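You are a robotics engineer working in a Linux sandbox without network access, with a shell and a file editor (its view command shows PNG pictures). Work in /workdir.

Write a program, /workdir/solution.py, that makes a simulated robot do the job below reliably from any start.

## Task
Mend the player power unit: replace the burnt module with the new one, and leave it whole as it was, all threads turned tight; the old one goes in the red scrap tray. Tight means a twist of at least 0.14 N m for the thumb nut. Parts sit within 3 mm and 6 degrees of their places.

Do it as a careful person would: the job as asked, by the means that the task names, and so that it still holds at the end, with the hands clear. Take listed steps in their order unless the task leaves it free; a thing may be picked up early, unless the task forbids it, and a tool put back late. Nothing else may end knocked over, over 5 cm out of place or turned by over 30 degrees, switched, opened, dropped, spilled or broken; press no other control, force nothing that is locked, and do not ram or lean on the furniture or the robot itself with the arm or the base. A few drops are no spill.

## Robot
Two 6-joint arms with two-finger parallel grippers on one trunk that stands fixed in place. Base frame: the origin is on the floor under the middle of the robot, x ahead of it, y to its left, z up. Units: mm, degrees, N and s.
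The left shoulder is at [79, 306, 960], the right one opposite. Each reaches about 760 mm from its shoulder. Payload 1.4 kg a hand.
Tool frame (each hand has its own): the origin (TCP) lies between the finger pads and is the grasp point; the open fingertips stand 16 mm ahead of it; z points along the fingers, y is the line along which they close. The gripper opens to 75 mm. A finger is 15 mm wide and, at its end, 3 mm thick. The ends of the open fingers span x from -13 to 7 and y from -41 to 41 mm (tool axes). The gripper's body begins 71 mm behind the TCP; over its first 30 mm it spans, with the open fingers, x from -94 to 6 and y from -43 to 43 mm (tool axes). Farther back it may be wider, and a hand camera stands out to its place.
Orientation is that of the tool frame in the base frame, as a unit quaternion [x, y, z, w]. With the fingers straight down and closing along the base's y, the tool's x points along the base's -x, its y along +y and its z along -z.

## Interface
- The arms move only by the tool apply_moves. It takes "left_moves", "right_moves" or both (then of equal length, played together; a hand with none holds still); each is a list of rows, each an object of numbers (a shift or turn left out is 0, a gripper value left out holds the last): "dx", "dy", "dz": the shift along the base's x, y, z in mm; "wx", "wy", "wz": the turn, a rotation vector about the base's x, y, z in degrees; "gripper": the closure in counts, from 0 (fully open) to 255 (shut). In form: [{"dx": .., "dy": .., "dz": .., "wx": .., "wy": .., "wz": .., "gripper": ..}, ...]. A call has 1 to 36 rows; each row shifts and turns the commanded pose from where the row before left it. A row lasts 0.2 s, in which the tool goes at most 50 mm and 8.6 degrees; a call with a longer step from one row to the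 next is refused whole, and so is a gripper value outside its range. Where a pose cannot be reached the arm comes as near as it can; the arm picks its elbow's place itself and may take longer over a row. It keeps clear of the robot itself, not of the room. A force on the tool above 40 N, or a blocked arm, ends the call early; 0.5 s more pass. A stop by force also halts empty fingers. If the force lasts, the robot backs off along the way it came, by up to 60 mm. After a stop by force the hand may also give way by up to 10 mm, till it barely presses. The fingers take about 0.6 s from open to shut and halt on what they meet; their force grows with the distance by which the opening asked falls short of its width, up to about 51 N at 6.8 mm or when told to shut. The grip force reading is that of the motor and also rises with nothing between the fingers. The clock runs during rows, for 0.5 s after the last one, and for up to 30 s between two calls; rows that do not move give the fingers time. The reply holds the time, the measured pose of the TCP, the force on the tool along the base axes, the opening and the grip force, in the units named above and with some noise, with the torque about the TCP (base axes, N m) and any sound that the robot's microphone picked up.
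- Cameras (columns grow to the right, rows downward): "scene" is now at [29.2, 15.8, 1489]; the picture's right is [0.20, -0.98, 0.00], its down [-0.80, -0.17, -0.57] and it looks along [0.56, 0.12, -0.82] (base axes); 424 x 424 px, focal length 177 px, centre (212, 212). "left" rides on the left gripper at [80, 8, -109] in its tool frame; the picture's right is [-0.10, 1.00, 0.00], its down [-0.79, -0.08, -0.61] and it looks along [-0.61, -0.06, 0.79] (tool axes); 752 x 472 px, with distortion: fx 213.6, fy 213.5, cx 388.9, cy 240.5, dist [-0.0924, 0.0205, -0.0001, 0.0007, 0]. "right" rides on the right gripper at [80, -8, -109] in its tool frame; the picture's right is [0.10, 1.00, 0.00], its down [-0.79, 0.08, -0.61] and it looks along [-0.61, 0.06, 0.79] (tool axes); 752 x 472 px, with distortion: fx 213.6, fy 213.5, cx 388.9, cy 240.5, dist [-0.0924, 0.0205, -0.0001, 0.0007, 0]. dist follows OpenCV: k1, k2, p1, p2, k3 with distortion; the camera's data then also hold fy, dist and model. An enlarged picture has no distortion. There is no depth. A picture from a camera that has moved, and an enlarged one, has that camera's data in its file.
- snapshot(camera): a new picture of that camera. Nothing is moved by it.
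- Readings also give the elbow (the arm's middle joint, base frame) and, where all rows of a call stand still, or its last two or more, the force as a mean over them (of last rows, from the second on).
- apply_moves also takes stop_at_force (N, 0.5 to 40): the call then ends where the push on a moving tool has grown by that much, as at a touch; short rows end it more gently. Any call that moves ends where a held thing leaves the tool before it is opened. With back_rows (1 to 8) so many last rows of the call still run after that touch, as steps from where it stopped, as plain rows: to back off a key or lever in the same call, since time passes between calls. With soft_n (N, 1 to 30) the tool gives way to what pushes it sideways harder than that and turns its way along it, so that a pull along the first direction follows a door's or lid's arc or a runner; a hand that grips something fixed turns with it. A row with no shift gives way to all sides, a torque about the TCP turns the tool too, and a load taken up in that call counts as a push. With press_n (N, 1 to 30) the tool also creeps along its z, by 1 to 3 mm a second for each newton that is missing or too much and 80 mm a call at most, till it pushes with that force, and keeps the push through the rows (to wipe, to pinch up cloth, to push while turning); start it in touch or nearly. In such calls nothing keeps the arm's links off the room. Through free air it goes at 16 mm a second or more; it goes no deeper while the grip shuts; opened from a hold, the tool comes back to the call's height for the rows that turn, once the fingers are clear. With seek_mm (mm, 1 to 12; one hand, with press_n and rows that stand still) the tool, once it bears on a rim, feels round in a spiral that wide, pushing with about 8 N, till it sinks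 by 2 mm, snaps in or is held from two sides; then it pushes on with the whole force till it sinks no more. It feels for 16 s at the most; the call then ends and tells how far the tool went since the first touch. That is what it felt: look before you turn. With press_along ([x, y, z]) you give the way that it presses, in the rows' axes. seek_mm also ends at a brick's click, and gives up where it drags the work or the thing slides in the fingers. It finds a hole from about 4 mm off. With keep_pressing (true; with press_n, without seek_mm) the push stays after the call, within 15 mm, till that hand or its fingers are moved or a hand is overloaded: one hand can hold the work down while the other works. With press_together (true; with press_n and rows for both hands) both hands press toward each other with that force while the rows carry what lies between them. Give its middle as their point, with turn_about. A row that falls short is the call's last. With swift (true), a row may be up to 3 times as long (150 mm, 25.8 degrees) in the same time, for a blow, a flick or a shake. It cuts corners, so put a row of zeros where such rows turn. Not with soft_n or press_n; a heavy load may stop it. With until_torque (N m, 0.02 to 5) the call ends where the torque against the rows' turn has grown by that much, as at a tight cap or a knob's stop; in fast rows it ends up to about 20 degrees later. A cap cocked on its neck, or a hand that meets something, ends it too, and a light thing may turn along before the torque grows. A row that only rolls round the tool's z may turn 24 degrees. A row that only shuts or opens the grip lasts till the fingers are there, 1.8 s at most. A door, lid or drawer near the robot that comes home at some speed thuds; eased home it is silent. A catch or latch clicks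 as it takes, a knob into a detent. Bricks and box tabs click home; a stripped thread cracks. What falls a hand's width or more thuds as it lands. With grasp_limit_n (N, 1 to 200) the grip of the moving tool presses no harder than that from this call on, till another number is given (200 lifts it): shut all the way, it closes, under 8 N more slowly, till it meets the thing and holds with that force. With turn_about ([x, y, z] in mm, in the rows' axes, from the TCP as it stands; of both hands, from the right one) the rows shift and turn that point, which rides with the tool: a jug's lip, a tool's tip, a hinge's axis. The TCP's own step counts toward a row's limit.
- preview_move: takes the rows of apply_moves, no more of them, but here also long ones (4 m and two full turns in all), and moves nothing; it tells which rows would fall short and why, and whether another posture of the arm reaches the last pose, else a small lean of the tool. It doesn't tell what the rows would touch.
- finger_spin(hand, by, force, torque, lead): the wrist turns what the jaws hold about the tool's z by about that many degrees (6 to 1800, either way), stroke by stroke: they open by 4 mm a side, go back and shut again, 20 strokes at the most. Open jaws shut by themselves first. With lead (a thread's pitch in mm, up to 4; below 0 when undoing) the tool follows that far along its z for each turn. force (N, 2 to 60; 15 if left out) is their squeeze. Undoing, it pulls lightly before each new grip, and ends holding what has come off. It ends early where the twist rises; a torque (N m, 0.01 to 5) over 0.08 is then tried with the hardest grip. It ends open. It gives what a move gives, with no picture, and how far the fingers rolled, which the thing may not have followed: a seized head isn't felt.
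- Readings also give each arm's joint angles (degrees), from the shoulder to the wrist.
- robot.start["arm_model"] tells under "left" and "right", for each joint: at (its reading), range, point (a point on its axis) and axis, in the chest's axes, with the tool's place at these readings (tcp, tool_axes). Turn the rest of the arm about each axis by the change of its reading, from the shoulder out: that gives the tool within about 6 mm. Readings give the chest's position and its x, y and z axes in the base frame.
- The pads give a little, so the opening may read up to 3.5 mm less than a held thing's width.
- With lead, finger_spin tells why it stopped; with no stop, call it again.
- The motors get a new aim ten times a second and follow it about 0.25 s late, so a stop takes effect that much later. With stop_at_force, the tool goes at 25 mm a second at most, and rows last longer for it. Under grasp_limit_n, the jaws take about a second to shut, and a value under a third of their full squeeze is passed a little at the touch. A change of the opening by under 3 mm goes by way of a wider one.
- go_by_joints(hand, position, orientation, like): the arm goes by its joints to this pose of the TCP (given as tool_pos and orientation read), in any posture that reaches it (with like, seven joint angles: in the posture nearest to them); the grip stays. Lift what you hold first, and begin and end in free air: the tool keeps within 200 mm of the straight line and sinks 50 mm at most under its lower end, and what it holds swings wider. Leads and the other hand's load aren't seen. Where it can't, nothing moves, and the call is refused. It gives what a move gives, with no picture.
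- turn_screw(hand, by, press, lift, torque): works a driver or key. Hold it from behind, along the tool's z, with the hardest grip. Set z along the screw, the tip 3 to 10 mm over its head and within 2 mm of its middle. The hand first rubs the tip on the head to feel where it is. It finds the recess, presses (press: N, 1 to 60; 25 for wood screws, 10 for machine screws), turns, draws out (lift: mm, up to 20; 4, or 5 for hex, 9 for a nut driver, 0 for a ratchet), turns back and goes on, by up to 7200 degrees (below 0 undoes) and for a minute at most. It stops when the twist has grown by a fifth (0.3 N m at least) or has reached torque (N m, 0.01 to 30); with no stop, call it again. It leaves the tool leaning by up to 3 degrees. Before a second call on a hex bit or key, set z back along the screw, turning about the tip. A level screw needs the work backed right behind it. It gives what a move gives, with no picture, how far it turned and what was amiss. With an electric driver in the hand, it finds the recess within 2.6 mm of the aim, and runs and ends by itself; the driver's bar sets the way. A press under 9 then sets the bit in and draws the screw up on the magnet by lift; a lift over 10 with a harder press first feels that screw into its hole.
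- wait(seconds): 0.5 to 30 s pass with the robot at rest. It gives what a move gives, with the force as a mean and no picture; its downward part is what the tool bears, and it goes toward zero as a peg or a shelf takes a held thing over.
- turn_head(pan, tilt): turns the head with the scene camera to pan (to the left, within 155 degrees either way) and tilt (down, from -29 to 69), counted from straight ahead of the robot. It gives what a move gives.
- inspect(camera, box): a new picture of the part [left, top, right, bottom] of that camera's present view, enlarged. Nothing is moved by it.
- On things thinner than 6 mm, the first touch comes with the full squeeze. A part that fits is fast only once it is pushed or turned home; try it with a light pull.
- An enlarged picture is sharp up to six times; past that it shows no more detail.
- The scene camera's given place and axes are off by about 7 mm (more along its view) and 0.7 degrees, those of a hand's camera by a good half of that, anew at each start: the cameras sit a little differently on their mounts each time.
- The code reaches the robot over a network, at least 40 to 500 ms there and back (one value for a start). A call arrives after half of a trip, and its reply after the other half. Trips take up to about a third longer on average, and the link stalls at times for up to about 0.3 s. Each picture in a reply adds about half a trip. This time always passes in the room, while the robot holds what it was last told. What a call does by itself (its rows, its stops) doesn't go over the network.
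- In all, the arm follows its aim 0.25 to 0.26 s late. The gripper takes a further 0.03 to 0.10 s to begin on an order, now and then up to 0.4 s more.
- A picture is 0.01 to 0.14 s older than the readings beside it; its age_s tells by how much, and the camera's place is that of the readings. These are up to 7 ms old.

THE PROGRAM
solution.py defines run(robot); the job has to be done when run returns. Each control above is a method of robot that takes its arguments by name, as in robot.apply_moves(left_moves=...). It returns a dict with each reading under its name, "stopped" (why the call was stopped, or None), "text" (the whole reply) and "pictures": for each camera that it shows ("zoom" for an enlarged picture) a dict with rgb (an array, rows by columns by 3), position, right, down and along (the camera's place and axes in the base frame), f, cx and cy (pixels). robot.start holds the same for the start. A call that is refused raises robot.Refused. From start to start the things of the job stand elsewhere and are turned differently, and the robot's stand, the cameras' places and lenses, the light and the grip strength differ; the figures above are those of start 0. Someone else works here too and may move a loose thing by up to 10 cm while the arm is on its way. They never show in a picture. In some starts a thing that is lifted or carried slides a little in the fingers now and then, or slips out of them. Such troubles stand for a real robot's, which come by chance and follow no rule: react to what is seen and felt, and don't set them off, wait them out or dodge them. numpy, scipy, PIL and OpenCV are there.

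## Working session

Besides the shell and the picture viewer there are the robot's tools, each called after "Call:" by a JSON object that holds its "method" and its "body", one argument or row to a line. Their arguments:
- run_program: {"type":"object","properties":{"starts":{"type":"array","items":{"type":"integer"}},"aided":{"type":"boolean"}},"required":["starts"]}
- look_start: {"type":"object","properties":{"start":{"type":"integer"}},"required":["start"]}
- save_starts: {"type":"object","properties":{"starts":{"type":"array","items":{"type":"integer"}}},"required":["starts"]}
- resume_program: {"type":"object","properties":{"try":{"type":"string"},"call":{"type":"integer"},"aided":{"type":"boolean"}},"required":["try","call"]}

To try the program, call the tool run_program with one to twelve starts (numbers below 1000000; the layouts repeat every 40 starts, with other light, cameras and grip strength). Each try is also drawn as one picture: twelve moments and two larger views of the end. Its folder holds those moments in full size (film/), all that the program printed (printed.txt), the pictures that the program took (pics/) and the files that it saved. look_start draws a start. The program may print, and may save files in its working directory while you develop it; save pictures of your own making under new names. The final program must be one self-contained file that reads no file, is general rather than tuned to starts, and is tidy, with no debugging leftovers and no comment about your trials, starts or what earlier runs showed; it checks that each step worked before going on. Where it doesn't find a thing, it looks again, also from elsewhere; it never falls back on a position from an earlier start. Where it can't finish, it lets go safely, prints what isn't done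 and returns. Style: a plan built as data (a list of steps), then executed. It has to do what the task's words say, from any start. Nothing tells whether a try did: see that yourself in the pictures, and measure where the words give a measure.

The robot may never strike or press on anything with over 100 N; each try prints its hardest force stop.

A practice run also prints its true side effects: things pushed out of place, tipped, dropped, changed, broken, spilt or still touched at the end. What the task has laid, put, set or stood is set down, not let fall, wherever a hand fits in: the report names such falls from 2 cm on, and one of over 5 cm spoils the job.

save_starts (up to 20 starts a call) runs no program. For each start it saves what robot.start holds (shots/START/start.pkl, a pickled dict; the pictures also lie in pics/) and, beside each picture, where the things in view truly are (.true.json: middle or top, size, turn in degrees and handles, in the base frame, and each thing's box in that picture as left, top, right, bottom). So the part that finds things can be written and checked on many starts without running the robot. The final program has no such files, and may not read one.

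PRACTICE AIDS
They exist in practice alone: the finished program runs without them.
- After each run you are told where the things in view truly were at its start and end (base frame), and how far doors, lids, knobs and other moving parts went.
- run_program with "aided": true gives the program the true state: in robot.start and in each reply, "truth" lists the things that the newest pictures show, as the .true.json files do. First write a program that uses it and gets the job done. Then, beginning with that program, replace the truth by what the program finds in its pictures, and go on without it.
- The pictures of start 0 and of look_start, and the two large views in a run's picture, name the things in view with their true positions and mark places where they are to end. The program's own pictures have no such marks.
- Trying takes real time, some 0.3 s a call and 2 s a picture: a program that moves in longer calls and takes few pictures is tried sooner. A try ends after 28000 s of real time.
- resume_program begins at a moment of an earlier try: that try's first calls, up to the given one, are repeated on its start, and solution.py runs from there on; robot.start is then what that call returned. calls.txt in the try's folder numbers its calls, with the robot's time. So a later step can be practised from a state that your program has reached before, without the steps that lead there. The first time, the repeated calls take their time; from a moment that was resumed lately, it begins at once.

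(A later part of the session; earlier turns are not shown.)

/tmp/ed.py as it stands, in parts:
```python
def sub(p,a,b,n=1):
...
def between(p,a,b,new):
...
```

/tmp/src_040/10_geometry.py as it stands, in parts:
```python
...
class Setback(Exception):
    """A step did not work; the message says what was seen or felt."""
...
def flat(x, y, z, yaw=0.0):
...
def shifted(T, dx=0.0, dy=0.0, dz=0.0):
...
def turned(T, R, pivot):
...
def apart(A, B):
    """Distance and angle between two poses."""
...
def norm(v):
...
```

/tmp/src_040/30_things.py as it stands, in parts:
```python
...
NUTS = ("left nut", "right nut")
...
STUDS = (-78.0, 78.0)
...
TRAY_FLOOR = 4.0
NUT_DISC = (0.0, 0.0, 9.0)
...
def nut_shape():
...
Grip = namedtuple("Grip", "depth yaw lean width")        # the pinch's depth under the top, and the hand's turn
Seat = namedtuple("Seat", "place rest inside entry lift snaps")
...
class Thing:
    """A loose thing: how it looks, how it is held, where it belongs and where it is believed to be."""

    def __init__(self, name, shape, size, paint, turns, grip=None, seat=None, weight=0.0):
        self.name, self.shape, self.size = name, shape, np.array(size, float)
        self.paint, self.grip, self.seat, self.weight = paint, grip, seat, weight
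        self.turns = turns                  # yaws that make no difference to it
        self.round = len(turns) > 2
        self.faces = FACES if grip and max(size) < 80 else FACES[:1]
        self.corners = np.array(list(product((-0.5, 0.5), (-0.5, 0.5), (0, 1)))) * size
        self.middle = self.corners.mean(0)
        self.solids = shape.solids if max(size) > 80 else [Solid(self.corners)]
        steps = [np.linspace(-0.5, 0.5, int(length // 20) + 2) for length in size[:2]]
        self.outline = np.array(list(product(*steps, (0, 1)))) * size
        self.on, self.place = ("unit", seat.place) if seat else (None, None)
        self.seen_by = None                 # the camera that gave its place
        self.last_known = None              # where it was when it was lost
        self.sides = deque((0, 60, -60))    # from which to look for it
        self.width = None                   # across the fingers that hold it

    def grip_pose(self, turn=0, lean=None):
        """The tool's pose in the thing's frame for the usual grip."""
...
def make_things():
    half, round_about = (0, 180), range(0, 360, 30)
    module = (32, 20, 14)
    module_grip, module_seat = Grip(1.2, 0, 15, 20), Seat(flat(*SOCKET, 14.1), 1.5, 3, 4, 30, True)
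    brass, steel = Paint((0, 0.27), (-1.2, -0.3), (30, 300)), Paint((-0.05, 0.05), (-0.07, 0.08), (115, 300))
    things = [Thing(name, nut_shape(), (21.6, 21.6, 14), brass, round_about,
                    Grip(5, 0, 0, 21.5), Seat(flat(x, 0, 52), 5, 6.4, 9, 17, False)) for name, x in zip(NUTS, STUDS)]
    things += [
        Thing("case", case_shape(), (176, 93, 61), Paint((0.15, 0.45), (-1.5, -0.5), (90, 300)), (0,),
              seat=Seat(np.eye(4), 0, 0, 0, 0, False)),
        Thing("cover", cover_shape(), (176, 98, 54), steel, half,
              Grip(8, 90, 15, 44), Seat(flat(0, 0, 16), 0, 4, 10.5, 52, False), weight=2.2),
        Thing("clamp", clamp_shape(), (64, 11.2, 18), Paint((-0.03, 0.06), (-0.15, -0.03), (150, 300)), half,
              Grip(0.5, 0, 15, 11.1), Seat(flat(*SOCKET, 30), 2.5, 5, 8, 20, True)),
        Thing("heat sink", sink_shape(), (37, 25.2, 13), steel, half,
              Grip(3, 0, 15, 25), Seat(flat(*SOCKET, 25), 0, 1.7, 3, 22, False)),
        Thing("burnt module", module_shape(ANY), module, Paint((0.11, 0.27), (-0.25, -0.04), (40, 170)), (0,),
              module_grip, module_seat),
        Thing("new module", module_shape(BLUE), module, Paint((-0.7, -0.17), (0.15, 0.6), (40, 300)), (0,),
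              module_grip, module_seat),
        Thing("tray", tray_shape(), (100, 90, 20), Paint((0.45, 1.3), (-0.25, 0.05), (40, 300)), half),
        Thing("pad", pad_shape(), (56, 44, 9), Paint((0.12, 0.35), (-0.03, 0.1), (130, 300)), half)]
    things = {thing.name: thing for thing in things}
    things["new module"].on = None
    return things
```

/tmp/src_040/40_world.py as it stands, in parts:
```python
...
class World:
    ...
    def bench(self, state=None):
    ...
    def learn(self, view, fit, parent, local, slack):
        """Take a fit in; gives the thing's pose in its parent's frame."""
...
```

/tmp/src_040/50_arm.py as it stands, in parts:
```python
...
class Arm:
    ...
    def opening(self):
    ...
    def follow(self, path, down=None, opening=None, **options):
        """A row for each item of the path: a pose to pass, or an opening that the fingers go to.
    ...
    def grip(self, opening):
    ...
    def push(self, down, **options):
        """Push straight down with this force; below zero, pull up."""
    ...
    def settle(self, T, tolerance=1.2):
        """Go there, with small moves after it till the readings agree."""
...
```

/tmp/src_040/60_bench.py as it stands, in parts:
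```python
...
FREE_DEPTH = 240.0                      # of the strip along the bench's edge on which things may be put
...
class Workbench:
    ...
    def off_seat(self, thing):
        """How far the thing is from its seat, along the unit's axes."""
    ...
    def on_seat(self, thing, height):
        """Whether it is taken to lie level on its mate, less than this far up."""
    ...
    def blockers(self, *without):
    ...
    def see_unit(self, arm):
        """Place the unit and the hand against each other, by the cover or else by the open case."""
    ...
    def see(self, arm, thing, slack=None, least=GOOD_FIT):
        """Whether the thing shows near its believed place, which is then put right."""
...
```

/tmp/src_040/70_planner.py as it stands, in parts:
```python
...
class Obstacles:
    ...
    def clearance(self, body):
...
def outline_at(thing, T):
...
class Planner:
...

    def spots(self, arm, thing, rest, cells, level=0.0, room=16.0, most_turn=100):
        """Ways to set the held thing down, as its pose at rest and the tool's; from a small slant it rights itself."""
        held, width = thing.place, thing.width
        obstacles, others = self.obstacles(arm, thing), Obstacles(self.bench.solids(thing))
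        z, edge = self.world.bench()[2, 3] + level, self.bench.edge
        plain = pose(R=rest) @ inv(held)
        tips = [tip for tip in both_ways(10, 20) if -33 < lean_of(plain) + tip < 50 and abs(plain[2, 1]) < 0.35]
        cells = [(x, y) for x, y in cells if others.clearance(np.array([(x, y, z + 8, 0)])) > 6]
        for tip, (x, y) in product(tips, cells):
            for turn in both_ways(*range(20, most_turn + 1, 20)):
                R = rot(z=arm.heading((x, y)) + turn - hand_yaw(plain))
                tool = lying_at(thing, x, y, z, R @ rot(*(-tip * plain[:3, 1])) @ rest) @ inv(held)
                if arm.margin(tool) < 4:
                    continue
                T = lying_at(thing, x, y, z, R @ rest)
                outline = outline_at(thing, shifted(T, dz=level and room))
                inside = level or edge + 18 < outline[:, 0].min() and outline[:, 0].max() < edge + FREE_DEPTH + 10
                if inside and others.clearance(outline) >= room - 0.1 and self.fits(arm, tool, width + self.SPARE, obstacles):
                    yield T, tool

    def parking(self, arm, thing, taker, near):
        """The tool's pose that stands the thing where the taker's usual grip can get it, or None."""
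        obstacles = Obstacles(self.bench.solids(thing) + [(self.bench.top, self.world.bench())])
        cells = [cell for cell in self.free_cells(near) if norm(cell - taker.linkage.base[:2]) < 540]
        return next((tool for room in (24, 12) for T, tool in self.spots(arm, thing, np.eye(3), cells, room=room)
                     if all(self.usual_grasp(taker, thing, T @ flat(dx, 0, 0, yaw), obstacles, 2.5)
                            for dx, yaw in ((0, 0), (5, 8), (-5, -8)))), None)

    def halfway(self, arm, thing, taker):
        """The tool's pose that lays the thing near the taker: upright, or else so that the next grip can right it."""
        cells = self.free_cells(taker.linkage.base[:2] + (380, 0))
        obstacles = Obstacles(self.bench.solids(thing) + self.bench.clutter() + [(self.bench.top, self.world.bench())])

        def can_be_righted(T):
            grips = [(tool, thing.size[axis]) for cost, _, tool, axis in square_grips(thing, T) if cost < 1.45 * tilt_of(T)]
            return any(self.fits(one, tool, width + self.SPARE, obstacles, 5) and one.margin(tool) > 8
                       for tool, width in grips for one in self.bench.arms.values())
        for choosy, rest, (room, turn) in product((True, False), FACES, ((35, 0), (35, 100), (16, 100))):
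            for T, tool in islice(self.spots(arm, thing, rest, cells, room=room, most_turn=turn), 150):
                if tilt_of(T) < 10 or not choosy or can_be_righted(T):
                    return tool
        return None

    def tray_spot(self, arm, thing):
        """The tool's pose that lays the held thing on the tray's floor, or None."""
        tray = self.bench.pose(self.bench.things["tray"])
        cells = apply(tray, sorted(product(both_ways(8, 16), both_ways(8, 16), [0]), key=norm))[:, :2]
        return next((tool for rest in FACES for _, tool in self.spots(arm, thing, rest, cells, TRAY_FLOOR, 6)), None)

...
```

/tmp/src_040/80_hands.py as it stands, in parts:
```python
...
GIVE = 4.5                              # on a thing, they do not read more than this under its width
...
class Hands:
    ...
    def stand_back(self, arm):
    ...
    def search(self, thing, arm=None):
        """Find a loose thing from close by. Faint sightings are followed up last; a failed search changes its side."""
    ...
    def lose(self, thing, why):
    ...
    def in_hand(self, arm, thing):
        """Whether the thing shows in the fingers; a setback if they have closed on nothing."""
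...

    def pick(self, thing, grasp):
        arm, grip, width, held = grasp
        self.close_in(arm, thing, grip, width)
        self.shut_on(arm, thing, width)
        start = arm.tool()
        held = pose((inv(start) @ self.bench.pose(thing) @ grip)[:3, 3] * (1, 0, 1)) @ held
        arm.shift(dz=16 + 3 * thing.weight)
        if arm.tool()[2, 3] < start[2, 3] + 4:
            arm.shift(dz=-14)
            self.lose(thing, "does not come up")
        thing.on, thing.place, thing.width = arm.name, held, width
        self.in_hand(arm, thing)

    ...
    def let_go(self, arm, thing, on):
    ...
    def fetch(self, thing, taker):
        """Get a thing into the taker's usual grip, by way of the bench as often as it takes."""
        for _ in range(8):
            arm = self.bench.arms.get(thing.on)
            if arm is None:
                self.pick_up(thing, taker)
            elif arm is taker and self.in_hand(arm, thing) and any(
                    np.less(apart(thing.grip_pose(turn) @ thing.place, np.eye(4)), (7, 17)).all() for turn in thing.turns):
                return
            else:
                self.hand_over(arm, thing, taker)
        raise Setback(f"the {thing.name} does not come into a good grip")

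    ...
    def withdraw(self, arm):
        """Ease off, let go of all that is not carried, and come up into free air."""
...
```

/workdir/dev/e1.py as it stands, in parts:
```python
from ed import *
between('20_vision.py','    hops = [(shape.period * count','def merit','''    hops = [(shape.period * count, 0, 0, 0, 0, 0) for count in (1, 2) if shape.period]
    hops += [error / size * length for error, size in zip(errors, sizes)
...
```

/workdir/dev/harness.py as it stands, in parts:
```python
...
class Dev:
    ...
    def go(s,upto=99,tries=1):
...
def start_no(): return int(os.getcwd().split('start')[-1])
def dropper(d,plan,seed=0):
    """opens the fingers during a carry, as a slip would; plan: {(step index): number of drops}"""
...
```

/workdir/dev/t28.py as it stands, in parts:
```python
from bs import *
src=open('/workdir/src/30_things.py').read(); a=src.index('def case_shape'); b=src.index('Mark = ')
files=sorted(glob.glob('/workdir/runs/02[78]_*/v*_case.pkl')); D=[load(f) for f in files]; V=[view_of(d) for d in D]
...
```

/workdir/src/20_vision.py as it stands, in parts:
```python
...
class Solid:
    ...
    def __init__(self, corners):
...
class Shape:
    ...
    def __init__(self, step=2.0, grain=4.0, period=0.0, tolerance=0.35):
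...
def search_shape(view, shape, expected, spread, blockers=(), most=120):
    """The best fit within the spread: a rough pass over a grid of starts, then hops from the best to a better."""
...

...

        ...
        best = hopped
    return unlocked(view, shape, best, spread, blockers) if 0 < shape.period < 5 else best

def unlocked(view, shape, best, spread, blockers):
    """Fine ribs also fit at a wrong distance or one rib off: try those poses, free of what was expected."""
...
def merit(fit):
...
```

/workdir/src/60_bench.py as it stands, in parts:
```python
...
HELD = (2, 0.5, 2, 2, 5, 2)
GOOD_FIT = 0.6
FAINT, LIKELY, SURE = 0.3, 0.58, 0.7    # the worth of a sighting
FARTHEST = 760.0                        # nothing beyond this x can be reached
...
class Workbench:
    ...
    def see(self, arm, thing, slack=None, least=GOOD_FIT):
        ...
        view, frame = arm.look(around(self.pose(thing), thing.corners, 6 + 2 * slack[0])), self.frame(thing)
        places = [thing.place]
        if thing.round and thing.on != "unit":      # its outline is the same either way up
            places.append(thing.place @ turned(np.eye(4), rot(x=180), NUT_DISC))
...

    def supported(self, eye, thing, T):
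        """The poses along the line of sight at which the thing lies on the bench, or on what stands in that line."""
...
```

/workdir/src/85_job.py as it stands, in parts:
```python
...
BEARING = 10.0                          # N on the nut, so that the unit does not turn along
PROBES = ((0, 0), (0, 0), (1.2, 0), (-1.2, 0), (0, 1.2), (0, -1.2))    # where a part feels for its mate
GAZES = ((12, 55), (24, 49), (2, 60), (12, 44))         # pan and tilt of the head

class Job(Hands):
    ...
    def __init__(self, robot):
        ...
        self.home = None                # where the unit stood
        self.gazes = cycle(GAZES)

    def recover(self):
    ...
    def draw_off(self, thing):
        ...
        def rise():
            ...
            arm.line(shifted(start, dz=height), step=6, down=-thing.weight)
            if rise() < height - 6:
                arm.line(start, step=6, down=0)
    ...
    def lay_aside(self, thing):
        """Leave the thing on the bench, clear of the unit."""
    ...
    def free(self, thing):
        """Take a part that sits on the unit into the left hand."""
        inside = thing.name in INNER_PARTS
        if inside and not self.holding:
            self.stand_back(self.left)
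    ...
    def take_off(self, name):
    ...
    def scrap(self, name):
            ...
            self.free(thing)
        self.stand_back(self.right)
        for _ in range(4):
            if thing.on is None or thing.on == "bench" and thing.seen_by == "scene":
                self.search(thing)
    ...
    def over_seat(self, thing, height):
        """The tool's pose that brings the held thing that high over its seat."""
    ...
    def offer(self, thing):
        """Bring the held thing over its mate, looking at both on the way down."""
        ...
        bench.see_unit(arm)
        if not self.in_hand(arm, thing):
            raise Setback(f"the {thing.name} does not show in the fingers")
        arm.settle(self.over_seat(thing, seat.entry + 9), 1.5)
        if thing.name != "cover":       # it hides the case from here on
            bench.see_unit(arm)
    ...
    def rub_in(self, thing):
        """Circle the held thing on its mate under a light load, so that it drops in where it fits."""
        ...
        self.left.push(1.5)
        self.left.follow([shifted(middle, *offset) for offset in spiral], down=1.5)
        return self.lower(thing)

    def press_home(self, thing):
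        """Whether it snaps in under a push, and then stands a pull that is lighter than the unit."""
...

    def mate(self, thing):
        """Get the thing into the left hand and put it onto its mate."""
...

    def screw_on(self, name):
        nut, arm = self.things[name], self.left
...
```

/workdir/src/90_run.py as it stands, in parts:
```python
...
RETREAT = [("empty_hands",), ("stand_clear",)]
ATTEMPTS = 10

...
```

```bash
cd /workdir/dev; cat > e2.py <<'E'
from ed import *
# vision
sub('20_vision.py','''    return unlocked(view, shape, best, spread, blockers) if 0 < shape.period < 5 else best''',
'''    return unlocked(view, shape, best, spread, blockers) if 0 < shape.period < 5 else best''')
# things
sub('30_things.py','''    def __init__(self, name, shape, size, paint, turns, grip=None, seat=None, weight=0.0):
        self.name, self.shape, self.size = name, shape, np.array(size, float)
        self.paint, self.grip, self.seat, self.weight = paint, grip, seat, weight
        self.turns = turns                  # yaws that make no difference to it
''','''    def __init__(self, name, shape, size, paint, turns, grip=None, seat=None, weight=0.0, flip=None):
        self.name, self.shape, self.size = name, shape, np.array(size, float)
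        self.paint, self.grip, self.seat, self.weight = paint, grip, seat, weight
        self.turns = turns                  # yaws that make no difference to it
        self.flip = flip                    # a half turn that does, but leaves its outline as it is
''')
sub('30_things.py','''    things = [Thing(name, nut_shape(), (21.6, 21.6, 14), brass, round_about,
                    Grip(5, 0, 0, 21.5), Seat(flat(x, 0, 52), 5, 6.4, 9, 17, False)) for name, x in zip(NUTS, STUDS)]''',
'''    things = [Thing(name, nut_shape(), (21.6, 21.6, 14), brass, round_about, Grip(5, 0, 0, 21.5),
                    Seat(flat(x, 0, 52), 5, 6.4, 9, 17, False), flip=turned(np.eye(4), rot(x=180), NUT_DISC))
              for name, x in zip(NUTS, STUDS)]''')
sub('30_things.py','''(0.15, 0.6), (40, 300)), (0,),
              module_grip, module_seat),''','''(0.15, 0.6), (40, 300)), (0,),
              module_grip, module_seat, flip=flat(0, 0, 0, 180)),''')
# bench
sub('60_bench.py','GOOD_FIT = 0.6\n','GOOD_FIT, CLEAR_FIT = 0.6, 0.76\n')
between('60_bench.py','        places = [thing.place]\n','    def supported','''        places = [thing.place] + ([] if thing.flip is None or thing.on == "unit" else [thing.place @ thing.flip])
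        fits = [self.world.search(view, thing.shape, frame, place, slack, self.blockers(thing)) for place in places]
        which = -1 if merit(fits[-1]) > merit(fits[0]) + 0.015 else 0
        if merit(fits[which]) < least:
            return False
        trust = np.multiply(slack, 1 if merit(fits[which]) > CLEAR_FIT else 3)
        thing.place, thing.seen_by = self.world.learn(view, fits[which], frame, places[which], trust), arm.name
        return True

''')
# planner
sub('70_planner.py','''    def spots(self, arm, thing, rest, cells, level=0.0, room=16.0, most_turn=100):''','''    def spots(self, arm, thing, rest, cells, room, most_turn=100, tray=None):''')
sub('70_planner.py','''        z, edge = self.world.bench()[2, 3] + level, self.bench.edge
''','''        z, edge = (self.world.bench() if tray is None else tray @ flat(0, 0, TRAY_FLOOR))[2, 3], self.bench.edge
''')
sub('70_planner.py','''                outline = outline_at(thing, shifted(T, dz=level and room))
                inside = level or edge + 18 < outline[:, 0].min() and outline[:, 0].max() < edge + FREE_DEPTH + 10
                if inside and others.clearance(outline) >= room - 0.1 and self.fits(arm, tool, width + self.SPARE, obstacles):
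''','''                outline = outline_at(thing, shifted(T, dz=0 if tray is None else room + 3))
                on_strip = edge + 18 < outline[:, 0].min() and outline[:, 0].max() < edge + FREE_DEPTH + 10
                if ((on_strip or tray is not None) and others.clearance(outline) >= room
                        and self.fits(arm, tool, width + self.SPARE, obstacles)):
''')
sub('70_planner.py','np.eye(3), cells, room=room)','np.eye(3), cells, room)')
sub('70_planner.py','((35, 0), (35, 100), (16, 100))','((55, 0), (55, 100), (35, 100), (16, 100))')
sub('70_planner.py','cells, room=room, most_turn=turn)','cells, room, turn)')
sub('70_planner.py','cells, TRAY_FLOOR, 6)), None)','cells, 6, tray=tray)), None)')
# hands
sub('80_hands.py','''            elif arm is taker and self.in_hand(arm, thing) and any(
                    np.less(apart(thing.grip_pose(turn) @ thing.place, np.eye(4)), (7, 17)).all() for turn in thing.turns):
                return
''','''            elif arm is taker and self.well_held(arm, thing):
                return
''')
sub('80_hands.py','''    def pick(self, thing, grasp):''','''    def well_held(self, arm, thing):
        """Whether the thing shows in the fingers, in about the usual grip."""
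        return self.in_hand(arm, thing) and any(
            np.less(apart(thing.grip_pose(turn) @ thing.place, np.eye(4)), (7, 17)).all() for turn in thing.turns)

    def pick(self, thing, grasp):''')
# job
sub('85_job.py','''PROBES = ((0, 0), (0, 0), (1.2, 0), (-1.2, 0), (0, 1.2), (0, -1.2))    # where a part feels for its mate
''','''PROBES = (((0, 0), (0, 0)), ((0, 0), (1.2, 0), (-1.2, 0)), ((0, 0), (0, 1.2), (0, -1.2)))   # after each look
STACK = ("new module", "heat sink", "clamp", "cover")   # from the bottom up
''')
sub('85_job.py','''        self.gazes = cycle(GAZES)
''','''        self.fitted = set()             # the parts of the stack that were seen to lie flat on their seats
        self.gazes = cycle(GAZES)
''')
sub('85_job.py','if rise() < height - 6:','if rise() < 0.35 * height:')
sub('85_job.py','''        """Take a part that sits on the unit into the left hand."""
''','''        """Take a part that sits on the unit into the left hand."""
        self.fitted.discard(thing.name)
''')
sub('85_job.py','''        self.stand_back(self.right)
        for _ in range(4):
            if thing.on is None or''','''        self.stand_back(self.right)
        for _ in range(5):
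            if thing.on is None or''')
sub('85_job.py','''        if not self.in_hand(arm, thing):
            raise Setback(f"the {thing.name} does not show in the fingers")
        arm.settle(self.over_seat(thing, seat.entry + 9), 1.5)
''','''        if not self.well_held(arm, thing):
            raise Setback(f"the {thing.name} does not show in the fingers as it should")
        self.check_under(thing)
        arm.settle(self.over_seat(thing, seat.entry + 9), 1.5)
''')
between('85_job.py','    def mate(self, thing):','    def screw_on','''    def feel_in(self, thing, probe):
        """Whether the held thing goes home when it is lowered this far off the middle of its seat."""
        arm, seat = self.left, thing.seat
        arm.settle(shifted(self.over_seat(thing, seat.entry + 2), *probe), 0.7)
        if seat.rest + 1 < self.lower(thing) < seat.entry + 3.5:
            self.rub_in(thing)
        if arm.opening() < thing.width - GIVE:
            self.lose(thing, "has slipped out of the fingers")
        *aside, height = self.bench.off_seat(thing)
        placed = -4 < height < seat.inside and (norm(aside) < 4 or "snap" in self.link.heard)
        return placed and (not seat.snaps or self.press_home(thing))

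    def mate(self, thing):
        """Get the thing into the left hand and put it onto its mate, or else lay it aside for a fresh start."""
        self.fetch(thing, self.left)
        self.stand_back(self.right)
        for probes in PROBES:
            self.offer(thing)
            self.link.heard = ""
            if any(self.feel_in(thing, probe) for probe in probes):
                return
            self.withdraw(self.left)
        if thing.name == "clamp":
            self.fitted.discard("heat sink")
        self.lay_aside(thing)
        self.lose(thing, "does not go home")

    def check_seat(self, thing):
        """Look whether a part of the stack lies flat on its seat."""
        self.fitted.discard(thing.name)
        if not self.bench.see(self.left, thing, (2, 2, 2, 3, 3, 3)):
            self.lose(thing, "does not show on its seat")
        if not self.bench.on_seat(thing, max(3, thing.seat.entry / 2)):
            raise Setback(f"the {thing.name} does not lie flat on its seat")
        thing.place = thing.seat.place
        self.fitted.add(thing.name)

    def check_under(self, thing):
        """The heat sink lies loose till the clamp holds it, and the clamp can push it off."""
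        if thing.name == "clamp":
            self.check_seat(self.things["heat sink"])

    def fit(self, name):
        """Put a part of the stack on its seat; a lower one that has come out of place is fitted again first."""
        thing, arm = self.things[name], self.left
        for level, lower in enumerate(STACK[:STACK.index(name)]):
            if lower not in self.fitted:
                for upper in STACK[:level:-1]:
                    self.take_off(upper)
                self.fit(lower)
        if thing.on == "unit":
            self.free(thing)
        self.mate(thing)
        arm.push(0.5 + thing.weight)
        self.let_go(arm, thing, "unit")
        if name != "cover":
            self.bench.see_unit(arm)
        self.check_seat(thing)
        self.check_under(thing)
        self.bench.see_unit(arm)

''')
sub('85_job.py','''        self.left.follow([shifted(middle, *offset) for offset in spiral], down=1.5)
        return self.lower(thing)''','''        self.left.follow([shifted(middle, *offset) for offset in spiral], down=1.5)
        self.lower(thing)''')
sub('90_run.py','ATTEMPTS = 10','ATTEMPTS = 12')
E
python3 e2.py; python3 -c "import core"; cat plan40.py | head -50
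```

```text
"""offline check of the planner on the true layouts"""
from core import *
from lay import layout
import sys
class Fake:
    Refused=Exception
    def __init__(s,st): s.start=st
def setup(s):
    st=load(f'/workdir/shots/{s}/start.pkl'); job=Job(Fake(st)); b=job.bench; tr=layout(s); c=tr['power unit case']
    job.world.state[World.UNIT]=*c['centre'][:2],c['yaw']; b.unit_found=True
    p=np.array(tr['parts pad']['centre'][:2] if 'parts pad' in tr else (665,-55)); p0=np.array([round((p[0]-15)/50)*50+15,round((p[1]+5)/50)*50-5])
    b.edge=p0[0]-225; b.leaflet=flat(p0[0]-183,p0[1]-108,0)
    for n,k in (('tray','scrap tray'),('pad','parts pad'),('new module','new module')):
        if k in tr:
            t=tr[k]; th=job.things[n]; R=rot(z=t["yaw"]+float(os.environ.get("YAW",0))*(n=="new module"))@rot(x=float(os.environ.get("ROLL",t["tilt"])) if n=="new module" and "ROLL" in os.environ else t["tilt"] if t['tilt']>45 else 0,y=t['tilt'] if t['tilt']<45 else 0); b.put(th,'bench',pose(np.array(t['centre'])-R@th.middle,R))
    for a in (job.left,job.right): place(a,REST[a.name])
    return job
def place(a,T):
    r=a.link.readings=dict(a.link.readings); r[a.name+'_tool_pos']=T[:3,3]; r[a.name+'_orientation']=Rotation.from_matrix(T[:3,:3]).as_quat()
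def setunit(job,T): job.world.state[World.UNIT]=*T[:2,3],yaw_of(T)
if __name__=='__main__':
  for s in map(int,sys.argv[1:] or range(40)):
    job=setup(s); P=job.planner; L=job.left; t0=time.time(); U0=job.world.unit(); out=[]
    try:
        way=P.working_place(); U=way[-1]; setunit(job,U);  x,y=U[:2,3]
        near = {k:(x+v[0],y+v[1]) for k,v in ASIDE.items()}
        for n in NUTS+('cover','clamp','heat sink'):
            t=job.things[n]; t.on='left'; t.place=inv(t.grip_pose(lean=25 if n in('clamp','heat sink') else None)); t.width=t.grip.width
            tool=P.parking(L,t,L,near.get(n,(x+25,y+150)))
            if tool is None: out.append('NONE'); t.on=None; continue
            job.bench.put(t,'bench',tool@t.place); pass
        t=job.things['burnt module']; t.on='left'; t.place=inv(t.grip_pose(lean=25)); t.width=20; tool=P.tray_spot(L,t)
        def vp(th):
            b=job.bench; T=b.pose(th); top=np.r_[apply(T,th.middle)[:2],apply(T,th.corners)[:,2].max()]; on=th.on; th.on=None; r=[]
            for a in (L,job.right):
                V=P.viewpoint(a,top,th.size.max()/2); r.append('-' if V is None else '%d/%d/%d/%d'%(norm(V[:2,3]-top[:2]),V[2,3]-top[2],lean_of(V),wrap(hand_yaw(V)-a.heading(top))))
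            th.on=on; return r
        if os.environ.get('VP'): out=[vp(job.things['tray'])]
        out.append('tray '+('NONE' if tool is None else '%.0f'%lean_of(tool))); t.on=None
        m=job.things['new module']; m.seen_by='left'
        if os.environ.get('VP'): out.append(vp(m)); raise Setback('')
        job.stand_back=lambda a:place(a,REST[a.name])
        def pick(th,g):
            T=job.bench.pose(th)@g.grip; out.append('| %s pick w%d l%.0f y%.0f side%.0f sk%.0f z%.0f'%(g.arm.name[0],g.width,lean_of(T),wrap(hand_yaw(T)-g.arm.heading(T[:3,3])),np.degrees(np.arcsin(T[2,1])),apart(g.grip,inv(g.held))[1],(T@inv(PINCH))[2,3]-750)); P.route(g.arm,shifted(T,dz=32),g.width+14); place(g.arm,shifted(T,dz=16)); th.on,th.place,th.width=g.arm.name,g.held,g.width
        def lay(a,th,tool):
            if tool is None: raise Setback('no spot')
            P.route(a,shifted(tool,dz=18),th.width); T=tool@th.place; ax=np.abs(T[2,:3]).argmax(); v=T[:3,ax]*np.sign(T[2,ax]); c=np.cross(v,UP)
            T=turned(T,rot(*(np.degrees(np.arcsin(norm(c)))*c/(norm(c)+1e-9))),apply(T,th.middle)); T=shifted(T,dz=750-lowest(th,T))
            job.bench.put(th,'bench',T); place(a,shifted(tool,dz=36)); out.append('put %s l%.0f'%(T[:2,3].round(0).astype(int),lean_of(tool)))
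        job.pick,job.lay_down=pick,lay; job.in_hand=lambda a,t:True; job.fetch(m,L)
```

```bash
cd /workdir/dev; time python3 plan40.py 25 29 23 34 36 | cut -c1-330; cd ..; cat > solution.py <<'F'
import sys; sys.path.insert(0,'/workdir/dev')
from harness import *
DROPS={7:{2:1,4:1,6:1,9:1,12:1},11:{3:1,5:1,7:1,8:1,10:1,11:1,13:1}}
def run(robot):
    d=Dev(robot); dropper(d,DROPS.get(start_no(),{}),start_no()); d.go(tries=2)
F
cp -r src /tmp/src_041
```

```text
25 290 tray 35 | r pick w32 l45 y-47 side0 sk0 z21 put [410  53] l-25 | l pick w20 l15 y91 side0 sk0 z13 3.5s
29 290 tray 25 | r pick w32 l30 y-92 side0 sk0 z19 put [369  58] l30 | l pick w32 l-30 y85 side0 sk0 z19 put [410 369] l40 | l pick w20 l15 y90 side0 sk0 z13 8.5s
23 340 tray 25 | l pick w20 l40 y-36 side6 sk29 z13 put [406 365] l40 | l pick w20 l15 y100 side0 sk0 z13 11.6s
34 440 tray 35 | l pick w20 l45 y-25 side6 sk29 z13 put [488  95] l45 | l pick w20 l15 y-100 side-0 sk0 z13 6.8s
36 440 tray 35 | l pick w20 l40 y4 side6 sk6 z13 put [488  41] l40 | l pick w20 l15 y-100 side-0 sk0 z13 6.5s
real	0m38.489s
user	0m38.509s
sys	0m0.174s
```

Call:
{"method": "run_program", "body": {
  "starts": [25,34,7,11],
  "aided": true
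}}

```text
start 25: the program ran to its end; ended at 1260 s after 679 calls; force stops 0; side effects: none; picture: runs/041_start25/film.png
truly, at the start (base frame, mm): power unit case middle [414.0, 43.0, 780.0], turned -83.0 degrees; vented cover middle [414.0, 43.0, 793.0], turned -83.0 degrees; new module middle [542.0, -243.0, 760.0], turned -130.0 degrees; thumb nut middle [404.0, 121.0, 809.0], turned -83.0 degrees; thumb nut middle [424.0, -34.0, 809.0], turned -83.0 degrees; red scrap tray top [414.0, -193.0, 754.0], turned 51.0 degrees; scrap tray middle [414.0, -193.0, 760.0], turned 51.0 degrees; parts pad middle [514.0, -204.0, 754.0], turned -90.0 degrees
truly, at the end (base frame, mm): power unit case middle [410.0, 59.0, 780.0], turned -81.0 degrees; heat sink middle [401.0, 77.0, 781.0], turned -82.0 degrees; vented cover middle [410.0, 58.0, 793.0], turned -81.0 degrees; new module middle [401.0, 78.0, 771.0], turned -82.0 degrees; heat sink clamp middle [401.0, 78.0, 789.0], turned -81.0 degrees; thumb nut middle [397.0, 136.0, 809.0], turned -56.0 degrees; thumb nut middle [423.0, -18.0, 809.0], turned 140.0 degrees; burnt module middle [423.0, -198.0, 761.0], turned -52.0 degrees; red scrap tray top [415.0, -195.0, 754.0], turned 52.0 degrees; power unit leaflet middle [432.0, -523.0, 883.0], turned -90.0 degrees; scrap tray middle [415.0, -195.0, 760.0], turned 52.0 degrees; parts pad middle [514.0, -204.0, 754.0], turned -90.0 degrees
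truly, parts that move: meter dial turns from 0 (shut) to 180 (open) degrees: 90 at the start, 90 to 90 on the way, 90 at the end; tweezers leg turns from 0 (shut) to 4 (open) degrees: -0 at the start, -0 to -0 on the way, -0 at the end; narrow ribbon cable turns from -12 (shut) to 80 (open) degrees: 2 at the start, 2 to 2 on the way, 2 at the end; wide ribbon cable turns from -12 (shut) to 80 (open) degrees: -0 at the start, -0 to -0 on the way, -0 at the end; pump release button slides from 0 (shut) to 2 (open) mm: -0 at the start, -0 to -0 on the way, -0 at the end; pump plunger slides from 0 (shut) to 36 (open) mm: -0 at the start, -0 to -0 on the way, -0 at the end
fit new module: the new module is not where it was taken to be
fit new module: the new module is not where it was taken to be
screw_on right nut: the left arm stopped in row 10 (left hand): the held thing left the tool; the commanded pose is now the measured one
screw_on left nut: the left arm stopped in row 10 (left hand): the held thing left the tool; the commanded pose is now the measured one
reached step 16 1259.6 #679

start 34: the program ran to its end; ended at 1279 s after 705 calls; force stops 0; side effects: none; picture: runs/041_start34/film.png
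truly, at the start (base frame, mm): power unit case middle [521.0, 98.0, 780.0], turned -88.0 degrees; heat sink middle [515.0, 118.0, 781.0], turned -88.0 degrees; vented cover middle [521.0, 98.0, 793.0], turned -88.0 degrees; new module middle [651.0, 7.0, 757.0], turned 101.0 degrees; thumb nut middle [519.0, 176.0, 809.0], turned -88.0 degrees; thumb nut middle [523.0, 20.0, 809.0], turned -88.0 degrees; red scrap tray top [540.0, -75.0, 754.0], turned -90.0 degrees; scrap tray middle [540.0, -75.0, 760.0], turned -90.0 degrees; power unit leaflet middle [568.0, -359.0, 883.0], turned -92.0 degrees; parts pad middle [665.0, -55.0, 754.0], turned -90.0 degrees
truly, at the end (base frame, mm): power unit case middle [511.0, 110.0, 780.0], turned -88.0 degrees; heat sink middle [504.0, 129.0, 781.0], turned -88.0 degrees; vented cover middle [511.0, 109.0, 793.0], turned -88.0 degrees; new module middle [504.0, 130.0, 771.0], turned -88.0 degrees; heat sink clamp middle [504.0, 130.0, 790.0], turned -88.0 degrees; thumb nut middle [508.0, 188.0, 809.0], turned 177.0 degrees; thumb nut middle [514.0, 32.0, 809.0], turned -101.0 degrees; burnt module middle [543.0, -76.0, 761.0], turned -38.0 degrees; red scrap tray top [543.0, -77.0, 754.0], turned -90.0 degrees; power unit leaflet middle [568.0, -359.0, 883.0], turned -92.0 degrees
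truly, parts that move: tweezers leg turns from 0 (shut) to 4 (open) degrees: -0 at the start, -0 to -0 on the way, -0 at the end; pump release button slides from 0 (shut) to 2 (open) mm: -0 at the start, -0 to -0 on the way, -0 at the end; pump plunger slides from 0 (shut) to 36 (open) mm: -0 at the start, -0 to -0 on the way, -0 at the end
take_off cover: the left arm stopped in row 8 (left hand): the held thing left the tool; the commanded pose is now the measured one
fit clamp: the clamp does not show where it lay
screw_on right nut: the left arm stopped in row 9 (left hand): the held thing left the tool; the commanded pose is now the measured one
screw_on right nut: the left arm stopped in row 10 (left hand): the held thing left the tool; the commanded pose is now the measured one
reached step 16 1279.4 #705

start 7: the program ran to its end; ended at 2120 s after 930 calls; force stops 0; side effects: pu nut0 is still touched; picture: runs/041_start7/film.png
truly, at the start (base frame, mm): power unit case middle [486.0, 68.0, 780.0], turned -108.0 degrees; heat sink middle [486.0, 88.0, 781.0], turned -108.0 degrees; vented cover middle [486.0, 68.0, 793.0], turned -108.0 degrees; new module middle [600.0, 120.0, 757.0], turned 178.0 degrees; thumb nut middle [510.0, 142.0, 809.0], turned -108.0 degrees; thumb nut middle [462.0, -7.0, 809.0], turned -108.0 degrees; red scrap tray top [490.0, -125.0, 754.0], turned -90.0 degrees; scrap tray middle [490.0, -125.0, 760.0], turned -90.0 degrees; parts pad middle [615.0, -105.0, 754.0], turned -90.0 degrees; power unit leaflet middle [535.0, -421.0, 883.0], turned -91.0 degrees
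truly, at the end (base frame, mm): power unit case middle [476.0, 259.0, 780.0], turned -126.0 degrees; heat sink middle [483.0, 278.0, 781.0], turned 55.0 degrees; vented cover middle [476.0, 258.0, 793.0], turned -127.0 degrees; new module middle [483.0, 278.0, 771.0], turned -126.0 degrees; thumb nut middle [522.0, 322.0, 809.0], turned -126.0 degrees; thumb nut middle [430.0, 196.0, 809.0], turned 53.0 degrees; burnt module middle [495.0, -127.0, 761.0], turned -45.0 degrees; red scrap tray top [493.0, -129.0, 754.0], turned -90.0 degrees; player front panel middle [822.0, 122.0, 789.0], turned -5.0 degrees; desoldering pump middle [820.0, 528.0, 759.0], turned -34.0 degrees; power unit leaflet middle [535.0, -421.0, 883.0], turned -91.0 degrees; large cross screwdriver middle [774.0, 76.0, 795.0], turned -178.0 degrees; red test lead middle [916.0, 295.0, 763.0]; meter dial middle [924.0, 191.0, 797.0], turned to 90.0 degrees (shut 0.0, open 180.0); player top cover middle [837.0, 30.0, 765.0], turned -95.0 degrees; black test lead middle [954.0, 275.0, 773.0]
truly, parts that move: tweezers leg turns from 0 (shut) to 4 (open) degrees: -0 at the start, -0 to -0 on the way, -0 at the end; pump release button slides from 0 (shut) to 2 (open) mm: -0 at the start, -0 to -0 on the way, -0 at the end; pump plunger slides from 0 (shut) to 36 (open) mm: -0 at the start, -0 to -0 on the way, -0 at the end; narrow ribbon cable turns from -12 (shut) to 80 (open) degrees: 2 at the start, 2 to 2 on the way, 2 at the end; meter dial turns from 0 (shut) to 180 (open) degrees: 90 at the start, 90 to 90 on the way, 90 at the end
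unscrew left nut: the left arm DROP TEST row 15 of 17
take_off cover: the left arm DROP TEST row 9 of 16
take_off heat sink: the left arm DROP TEST row 12 of 20
fit heat sink: the left arm DROP TEST row 18 of 22
screw_on right nut: the left arm DROP TEST row 7 of 14
screw_on right nut: the left arm stopped in row 10 (left hand): the held thing left the tool; the commanded pose is now the measured one
screw_on right nut: the left arm stopped in row 10 (left hand): the held thing left the tool; the commanded pose is now the measured one
screw_on right nut: the left arm stopped in row 10 (left hand): the held thing left the tool; the commanded pose is now the measured one
screw_on right nut: the power unit does not show where it stood
screw_on left nut: the left nut lies where neither hand can get at it
screw_on left nut: the left nut has moved in the fingers
screw_on left nut: the left nut has moved in the fingers
screw_on left nut: the left nut does not come into a good grip
screw_on left nut: the left arm stopped in row 9 (left hand): the held thing left the tool; the commanded pose is now the measured one
screw_on left nut: the left arm stopped in row 8 (left hand): the held thing left the tool; the commanded pose is now the measured one
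screw_on left nut: the left arm stopped in row 9 (left hand): the held thing left the tool; the commanded pose is now the measured one
screw_on left nut: the left arm stopped in row 9 (left hand): the held thing left the tool; the commanded pose is now the measured one
screw_on left nut: the left arm stopped in row 9 (left hand): the held thing left the tool; the commanded pose is now the measured one
screw_on left nut: the left arm stopped in row 9 (left hand): the held thing left the tool; the commanded pose is now the measured one
screw_on left nut: the left arm stopped in row 10 (left hand): the held thing left the tool; the commanded pose is now the measured one
screw_on left nut: the left arm stopped in row 8 (left hand): the held thing left the tool; the commanded pose is now the measured one

start 11: the program ran to its end; ended at 1989 s after 760 calls; force stops 2, the hardest at 42 N; side effects: none; picture: runs/041_start11/film.png
truly, at the start (base frame, mm): power unit case middle [454.0, -6.0, 780.0], turned -88.0 degrees; heat sink middle [447.0, 14.0, 781.0], turned -88.0 degrees; vented cover middle [454.0, -6.0, 793.0], turned -88.0 degrees; new module middle [464.0, -190.0, 757.0], turned -71.0 degrees; thumb nut middle [450.0, 72.0, 809.0], turned -88.0 degrees; thumb nut middle [457.0, -84.0, 809.0], turned -88.0 degrees; red scrap tray top [390.0, -175.0, 754.0], turned -90.0 degrees; scrap tray middle [390.0, -175.0, 760.0], turned -90.0 degrees; parts pad middle [515.0, -155.0, 754.0], turned -90.0 degrees; power unit leaflet middle [432.0, -463.0, 883.0], turned -87.0 degrees; soldering iron middle [667.0, -255.0, 789.0], turned 0.0 degrees; solder reel middle [636.0, -328.0, 761.0], turned 0.0 degrees
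truly, at the end (base frame, mm): power unit case middle [440.0, 217.0, 780.0], turned -93.0 degrees; heat sink middle [436.0, 236.0, 781.0], turned -94.0 degrees; vented cover middle [461.0, 534.0, 777.0], turned -78.0 degrees; new module middle [436.0, 237.0, 771.0], turned -94.0 degrees; heat sink clamp middle [324.0, 284.0, 755.0], turned -94.0 degrees; thumb nut middle [492.0, 366.0, 757.0], turned -93.0 degrees; thumb nut middle [478.0, 415.0, 757.0], turned -47.0 degrees; burnt module middle [390.0, -177.0, 761.0], turned -161.0 degrees; red scrap tray top [390.0, -176.0, 754.0], turned -90.0 degrees; power unit leaflet middle [435.0, -460.0, 883.0], turned -88.0 degrees; scrap tray middle [390.0, -176.0, 760.0], turned -90.0 degrees; desoldering pump middle [720.0, 478.0, 759.0], turned -34.0 degrees; parts pad middle [515.0, -155.0, 754.0], turned -90.0 degrees; tweezers leg middle [764.0, 309.0, 755.0], turned to -0.0 degrees (shut 0.0, open 4.0); steel tweezers middle [753.0, 308.0, 751.0], turned -173.0 degrees
truly, parts that move: tweezers leg turns from 0 (shut) to 4 (open) degrees: -0 at the start, -0 to -0 on the way, -0 at the end; meter dial turns from 0 (shut) to 180 (open) degrees: 90 at the start, 90 to 90 on the way, 90 at the end; narrow ribbon cable turns from -12 (shut) to 80 (open) degrees: 2 at the start, 2 to 2 on the way, 2 at the end; pump release button slides from 0 (shut) to 2 (open) mm: -0 at the start, -0 to -0 on the way, -0 at the end; pump plunger slides from 0 (shut) to 36 (open) mm: -0 at the start, -0 to -0 on the way, -0 at the end; wide ribbon cable turns from -12 (shut) to 80 (open) degrees: -0 at the start, -0 to -0 on the way, -0 at the end
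unscrew right nut: the left arm DROP TEST row 2 of 20
unscrew right nut: the right nut lies on its seat
unscrew right nut: the left arm stopped in row 8 (left hand): the held thing left the tool; the commanded pose is now the measured one
take_off clamp: the left arm DROP TEST row 2 of 21
scrap burnt module: the left arm DROP TEST row 14 of 19
fit new module: the right arm DROP TEST row 5 of 12
fit clamp: the left arm DROP TEST row 11 of 21
fit clamp: the fingers closed to 56.8 mm on the clamp, which is 64 wide
fit clamp: the fingers closed to 56.9 mm on the clamp, which is 64 wide
fit clamp: the left arm stopped in row 2 (left hand): the force on the tool passed its limit at 40 N (the readings are from after the stop); the commanded pose is now the measured one
fit clamp: the fingers closed to 57.0 mm on the clamp, which is 64 wide
fit clamp: the left arm stopped in row 1 (left hand): the force on the tool passed its limit at 42 N (the readings are from after the stop); the commanded pose is now the measured one
fit clamp: the fingers closed to 57.0 mm on the clamp, which is 64 wide
fit clamp: the fingers closed to 57.1 mm on the clamp, which is 64 wide
fit clamp: the fingers closed to 57.1 mm on the clamp, which is 64 wide
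fit clamp: the fingers closed to 57.0 mm on the clamp, which is 64 wide
fit clamp: the clamp does not come into a good grip
fit clamp: the clamp does not come into a good grip
```

```bash
cd /workdir/runs; grep -B7 -A3 "held thing left" 041_start25/log.txt | cut -c1-190 | grep -v '^!!!!!' | head -60
```

```text
999.6 #530 l settle<turn_nut U [78.5  1.1 62.7] F [1.1, -0.1, 0.2] op 31.7   
1005.0 #531 l turn_nut<screw_on U [77.1  1.1 62.5] F [1.0, 0.5, 0.8] op 31.0   
1006.0 #532 l settle<turn_nut U [77.6 -1.4 61.3] F [0.3, 0.3, 0.0] op 31.0   
1011.2 #533 l turn_nut<screw_on U [78.9  0.6 61.9] F [1.6, -1.5, -0.6] op 31.6   
1012.2 #534 l settle<turn_nut U [77.8  0.  61. ] F [-0.1, 0.2, -0.6] op 31.6   
1017.5 #535 l turn_nut<screw_on U [77.5 -0.4 62.5] F [0.9, -0.4, -0.5] op 31.7   
1018.5 #536 l settle<turn_nut U [78.9  0.9 60.5] F [0.7, 0.8, 0.2] op 31.7   
1021.1 #537 l turn_nut<screw_on U [91.2  2.4 60.2] F [-1.5, 1.1, 0.8] op 18.7  stopped in row 10 (left hand): the held thing left the tool; the commanded pose is now the measured one 
1022.4 #538 l withdraw<recover U [90.4  3.2 94. ] F [-0.4, 0.2, -0.2] op 18.7   
1025.8 #539 l travel<close_in U [75.4  2.5 94.4] F [0.4, -0.1, 0.0] op 35.9   
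1025.8 #540 v208_cover l sc 0.99 n 356 d [-0.3 -1.7 -0. ] [-0.2  0.  -1.2] 0.1s
--
1175.6 #625 l turn_nut<screw_on U [-78.1   0.2  61.1] F [0.5, 0.5, 0.0] op 31.2   
1176.6 #626 l settle<turn_nut U [-78.   -0.9  60.1] F [-0.1, -0.8, -0.3] op 31.2   
1181.9 #627 l turn_nut<screw_on U [-78.7   0.9  61.1] F [1.4, -0.2, -0.7] op 31.7   
1181.9 #628 v235_cover l sc 0.97 n 394 d [-1.2 -0.4 -0. ] [ 0.  0. -0.] 0.4s
1181.9 #629 v236_leftnut l sc 0.97 n 66 d [-0.2  0.3  0.2] [-0.1 -0.  -0. ] 0.2s
      off left nut see_nut [-0.11  0.06  0.15] tilt 0.1 [([78.0, -1.0, 59.0], 0, -140.0)]
1184.2 #630 l settle<turn_nut U [-77.7  -0.8  59.9] F [-0.1, 0.1, 0.0] op 31.7   
1187.0 #631 l turn_nut<screw_on U [-65.6  11.2  59.6] F [0.1, 0.8, -0.8] op 18.5  stopped in row 10 (left hand): the held thing left the tool; the commanded pose is now the measured one 
1188.2 #632 l withdraw<recover U [-67.    9.3  93. ] F [-0.2, 0.0, -0.7] op 18.5   
1192.2 #633 l travel<close_in U [-80.4   0.6  94.6] F [0.0, -0.3, -0.4] op 35.7   
1192.2 #634 v237_cover l sc 0.94 n 436 d [-0.4 -0.4 -0.1] [-0.   0.1 -0.1] 0.5s
```

```bash
cd /workdir/runs; for r in 041_start34 041_start7 041_start11 040_start15 040_start2; do echo $r; grep "held thing left" $r/log.txt | grep -v '^!!!!!' | cut -c1-130; done
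```

```text
041_start34
346.4 #167 l draw_off<free U [ -0.9   2.3 119.5] F [-1.4, 0.4, -0.5] op 42.7 lead 7.2 stopped in row 8 (left hand): the held thing
1022.6 #545 l turn_nut<screw_on U [87.1  6.1 62.7] F [-1.9, 0.6, 0.5] op 18.7  stopped in row 9 (left hand): the held thing left t
1050.3 #566 l turn_nut<screw_on U [86.2  3.3 59.5] F [-2.3, 0.9, -0.4] op 19.1  stopped in row 10 (left hand): the held thing left
041_start7
1369.7 #590 l turn_nut<screw_on U [89.5  5.1 61.5] F [-1.8, 0.6, 0.7] op 17.5  stopped in row 10 (left hand): the held thing left 
1391.6 #603 l turn_nut<screw_on U [88.8  4.2 60.6] F [-0.8, 0.7, 0.4] op 19.5  stopped in row 10 (left hand): the held thing left 
1414.2 #616 l turn_nut<screw_on U [89.4  5.6 60.7] F [-1.5, 0.0, 0.9] op 19.3  stopped in row 10 (left hand): the held thing left 
2005.8 #844 l turn_nut<screw_on U [-77.8  10.2  59.3] F [1.6, 1.3, 0.4] op 21.5  stopped in row 9 (left hand): the held thing left
2024.3 #857 l turn_nut<screw_on U [-75.9   7.8  55.1] F [-2.4, 1.0, 1.0] op 20.6  stopped in row 8 (left hand): the held thing lef
2040.6 #870 l turn_nut<screw_on U [-76.   14.1  58.9] F [0.2, -0.9, -0.2] op 17.7  stopped in row 9 (left hand): the held thing le
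2057.2 #882 l turn_nut<screw_on U [-76.7  12.3  58.9] F [-1.9, 0.4, 0.3] op 18.9  stopped in row 9 (left hand): the held thing lef
2071.4 #892 l turn_nut<screw_on U [-78.   11.1  59.4] F [-1.4, 1.1, 0.8] op 18.4  stopped in row 9 (left hand): the held thing lef
2088.2 #906 l turn_nut<screw_on U [-76.3   8.8  58. ] F [1.2, 0.8, 0.1] op 19.1  stopped in row 9 (left hand): the held thing left
2104.6 #919 l turn_nut<screw_on U [-75.6  -0.5  56.2] F [-2.1, 0.7, -0.3] op 20.8  stopped in row 10 (left hand): the held thing l
2120.1 #930 l turn_nut<screw_on U [-81.4   9.9  58.1] F [-0.1, 0.4, -1.0] op 17.5  stopped in row 8 (left hand): the held thing le
041_start11
372.9 #158 l turn_nut<unscrew U [76.8 15.3 66.1] F [-1.3, 0.5, 0.4] op 19.2  stopped in row 8 (left hand): the held thing left the
040_start15
1171.6 #568 l turn_nut<screw_on U [90.9  4.3 60.1] F [-0.5, 0.0, -0.7] op 18.3  stopped in row 10 (left hand): the held thing left
040_start2
998.1 #475 l turn_nut<screw_on U [88.1  8.6 60.5] F [-1.4, 0.7, 0.0] op 18.7  stopped in row 9 (left hand): the held thing left th
```

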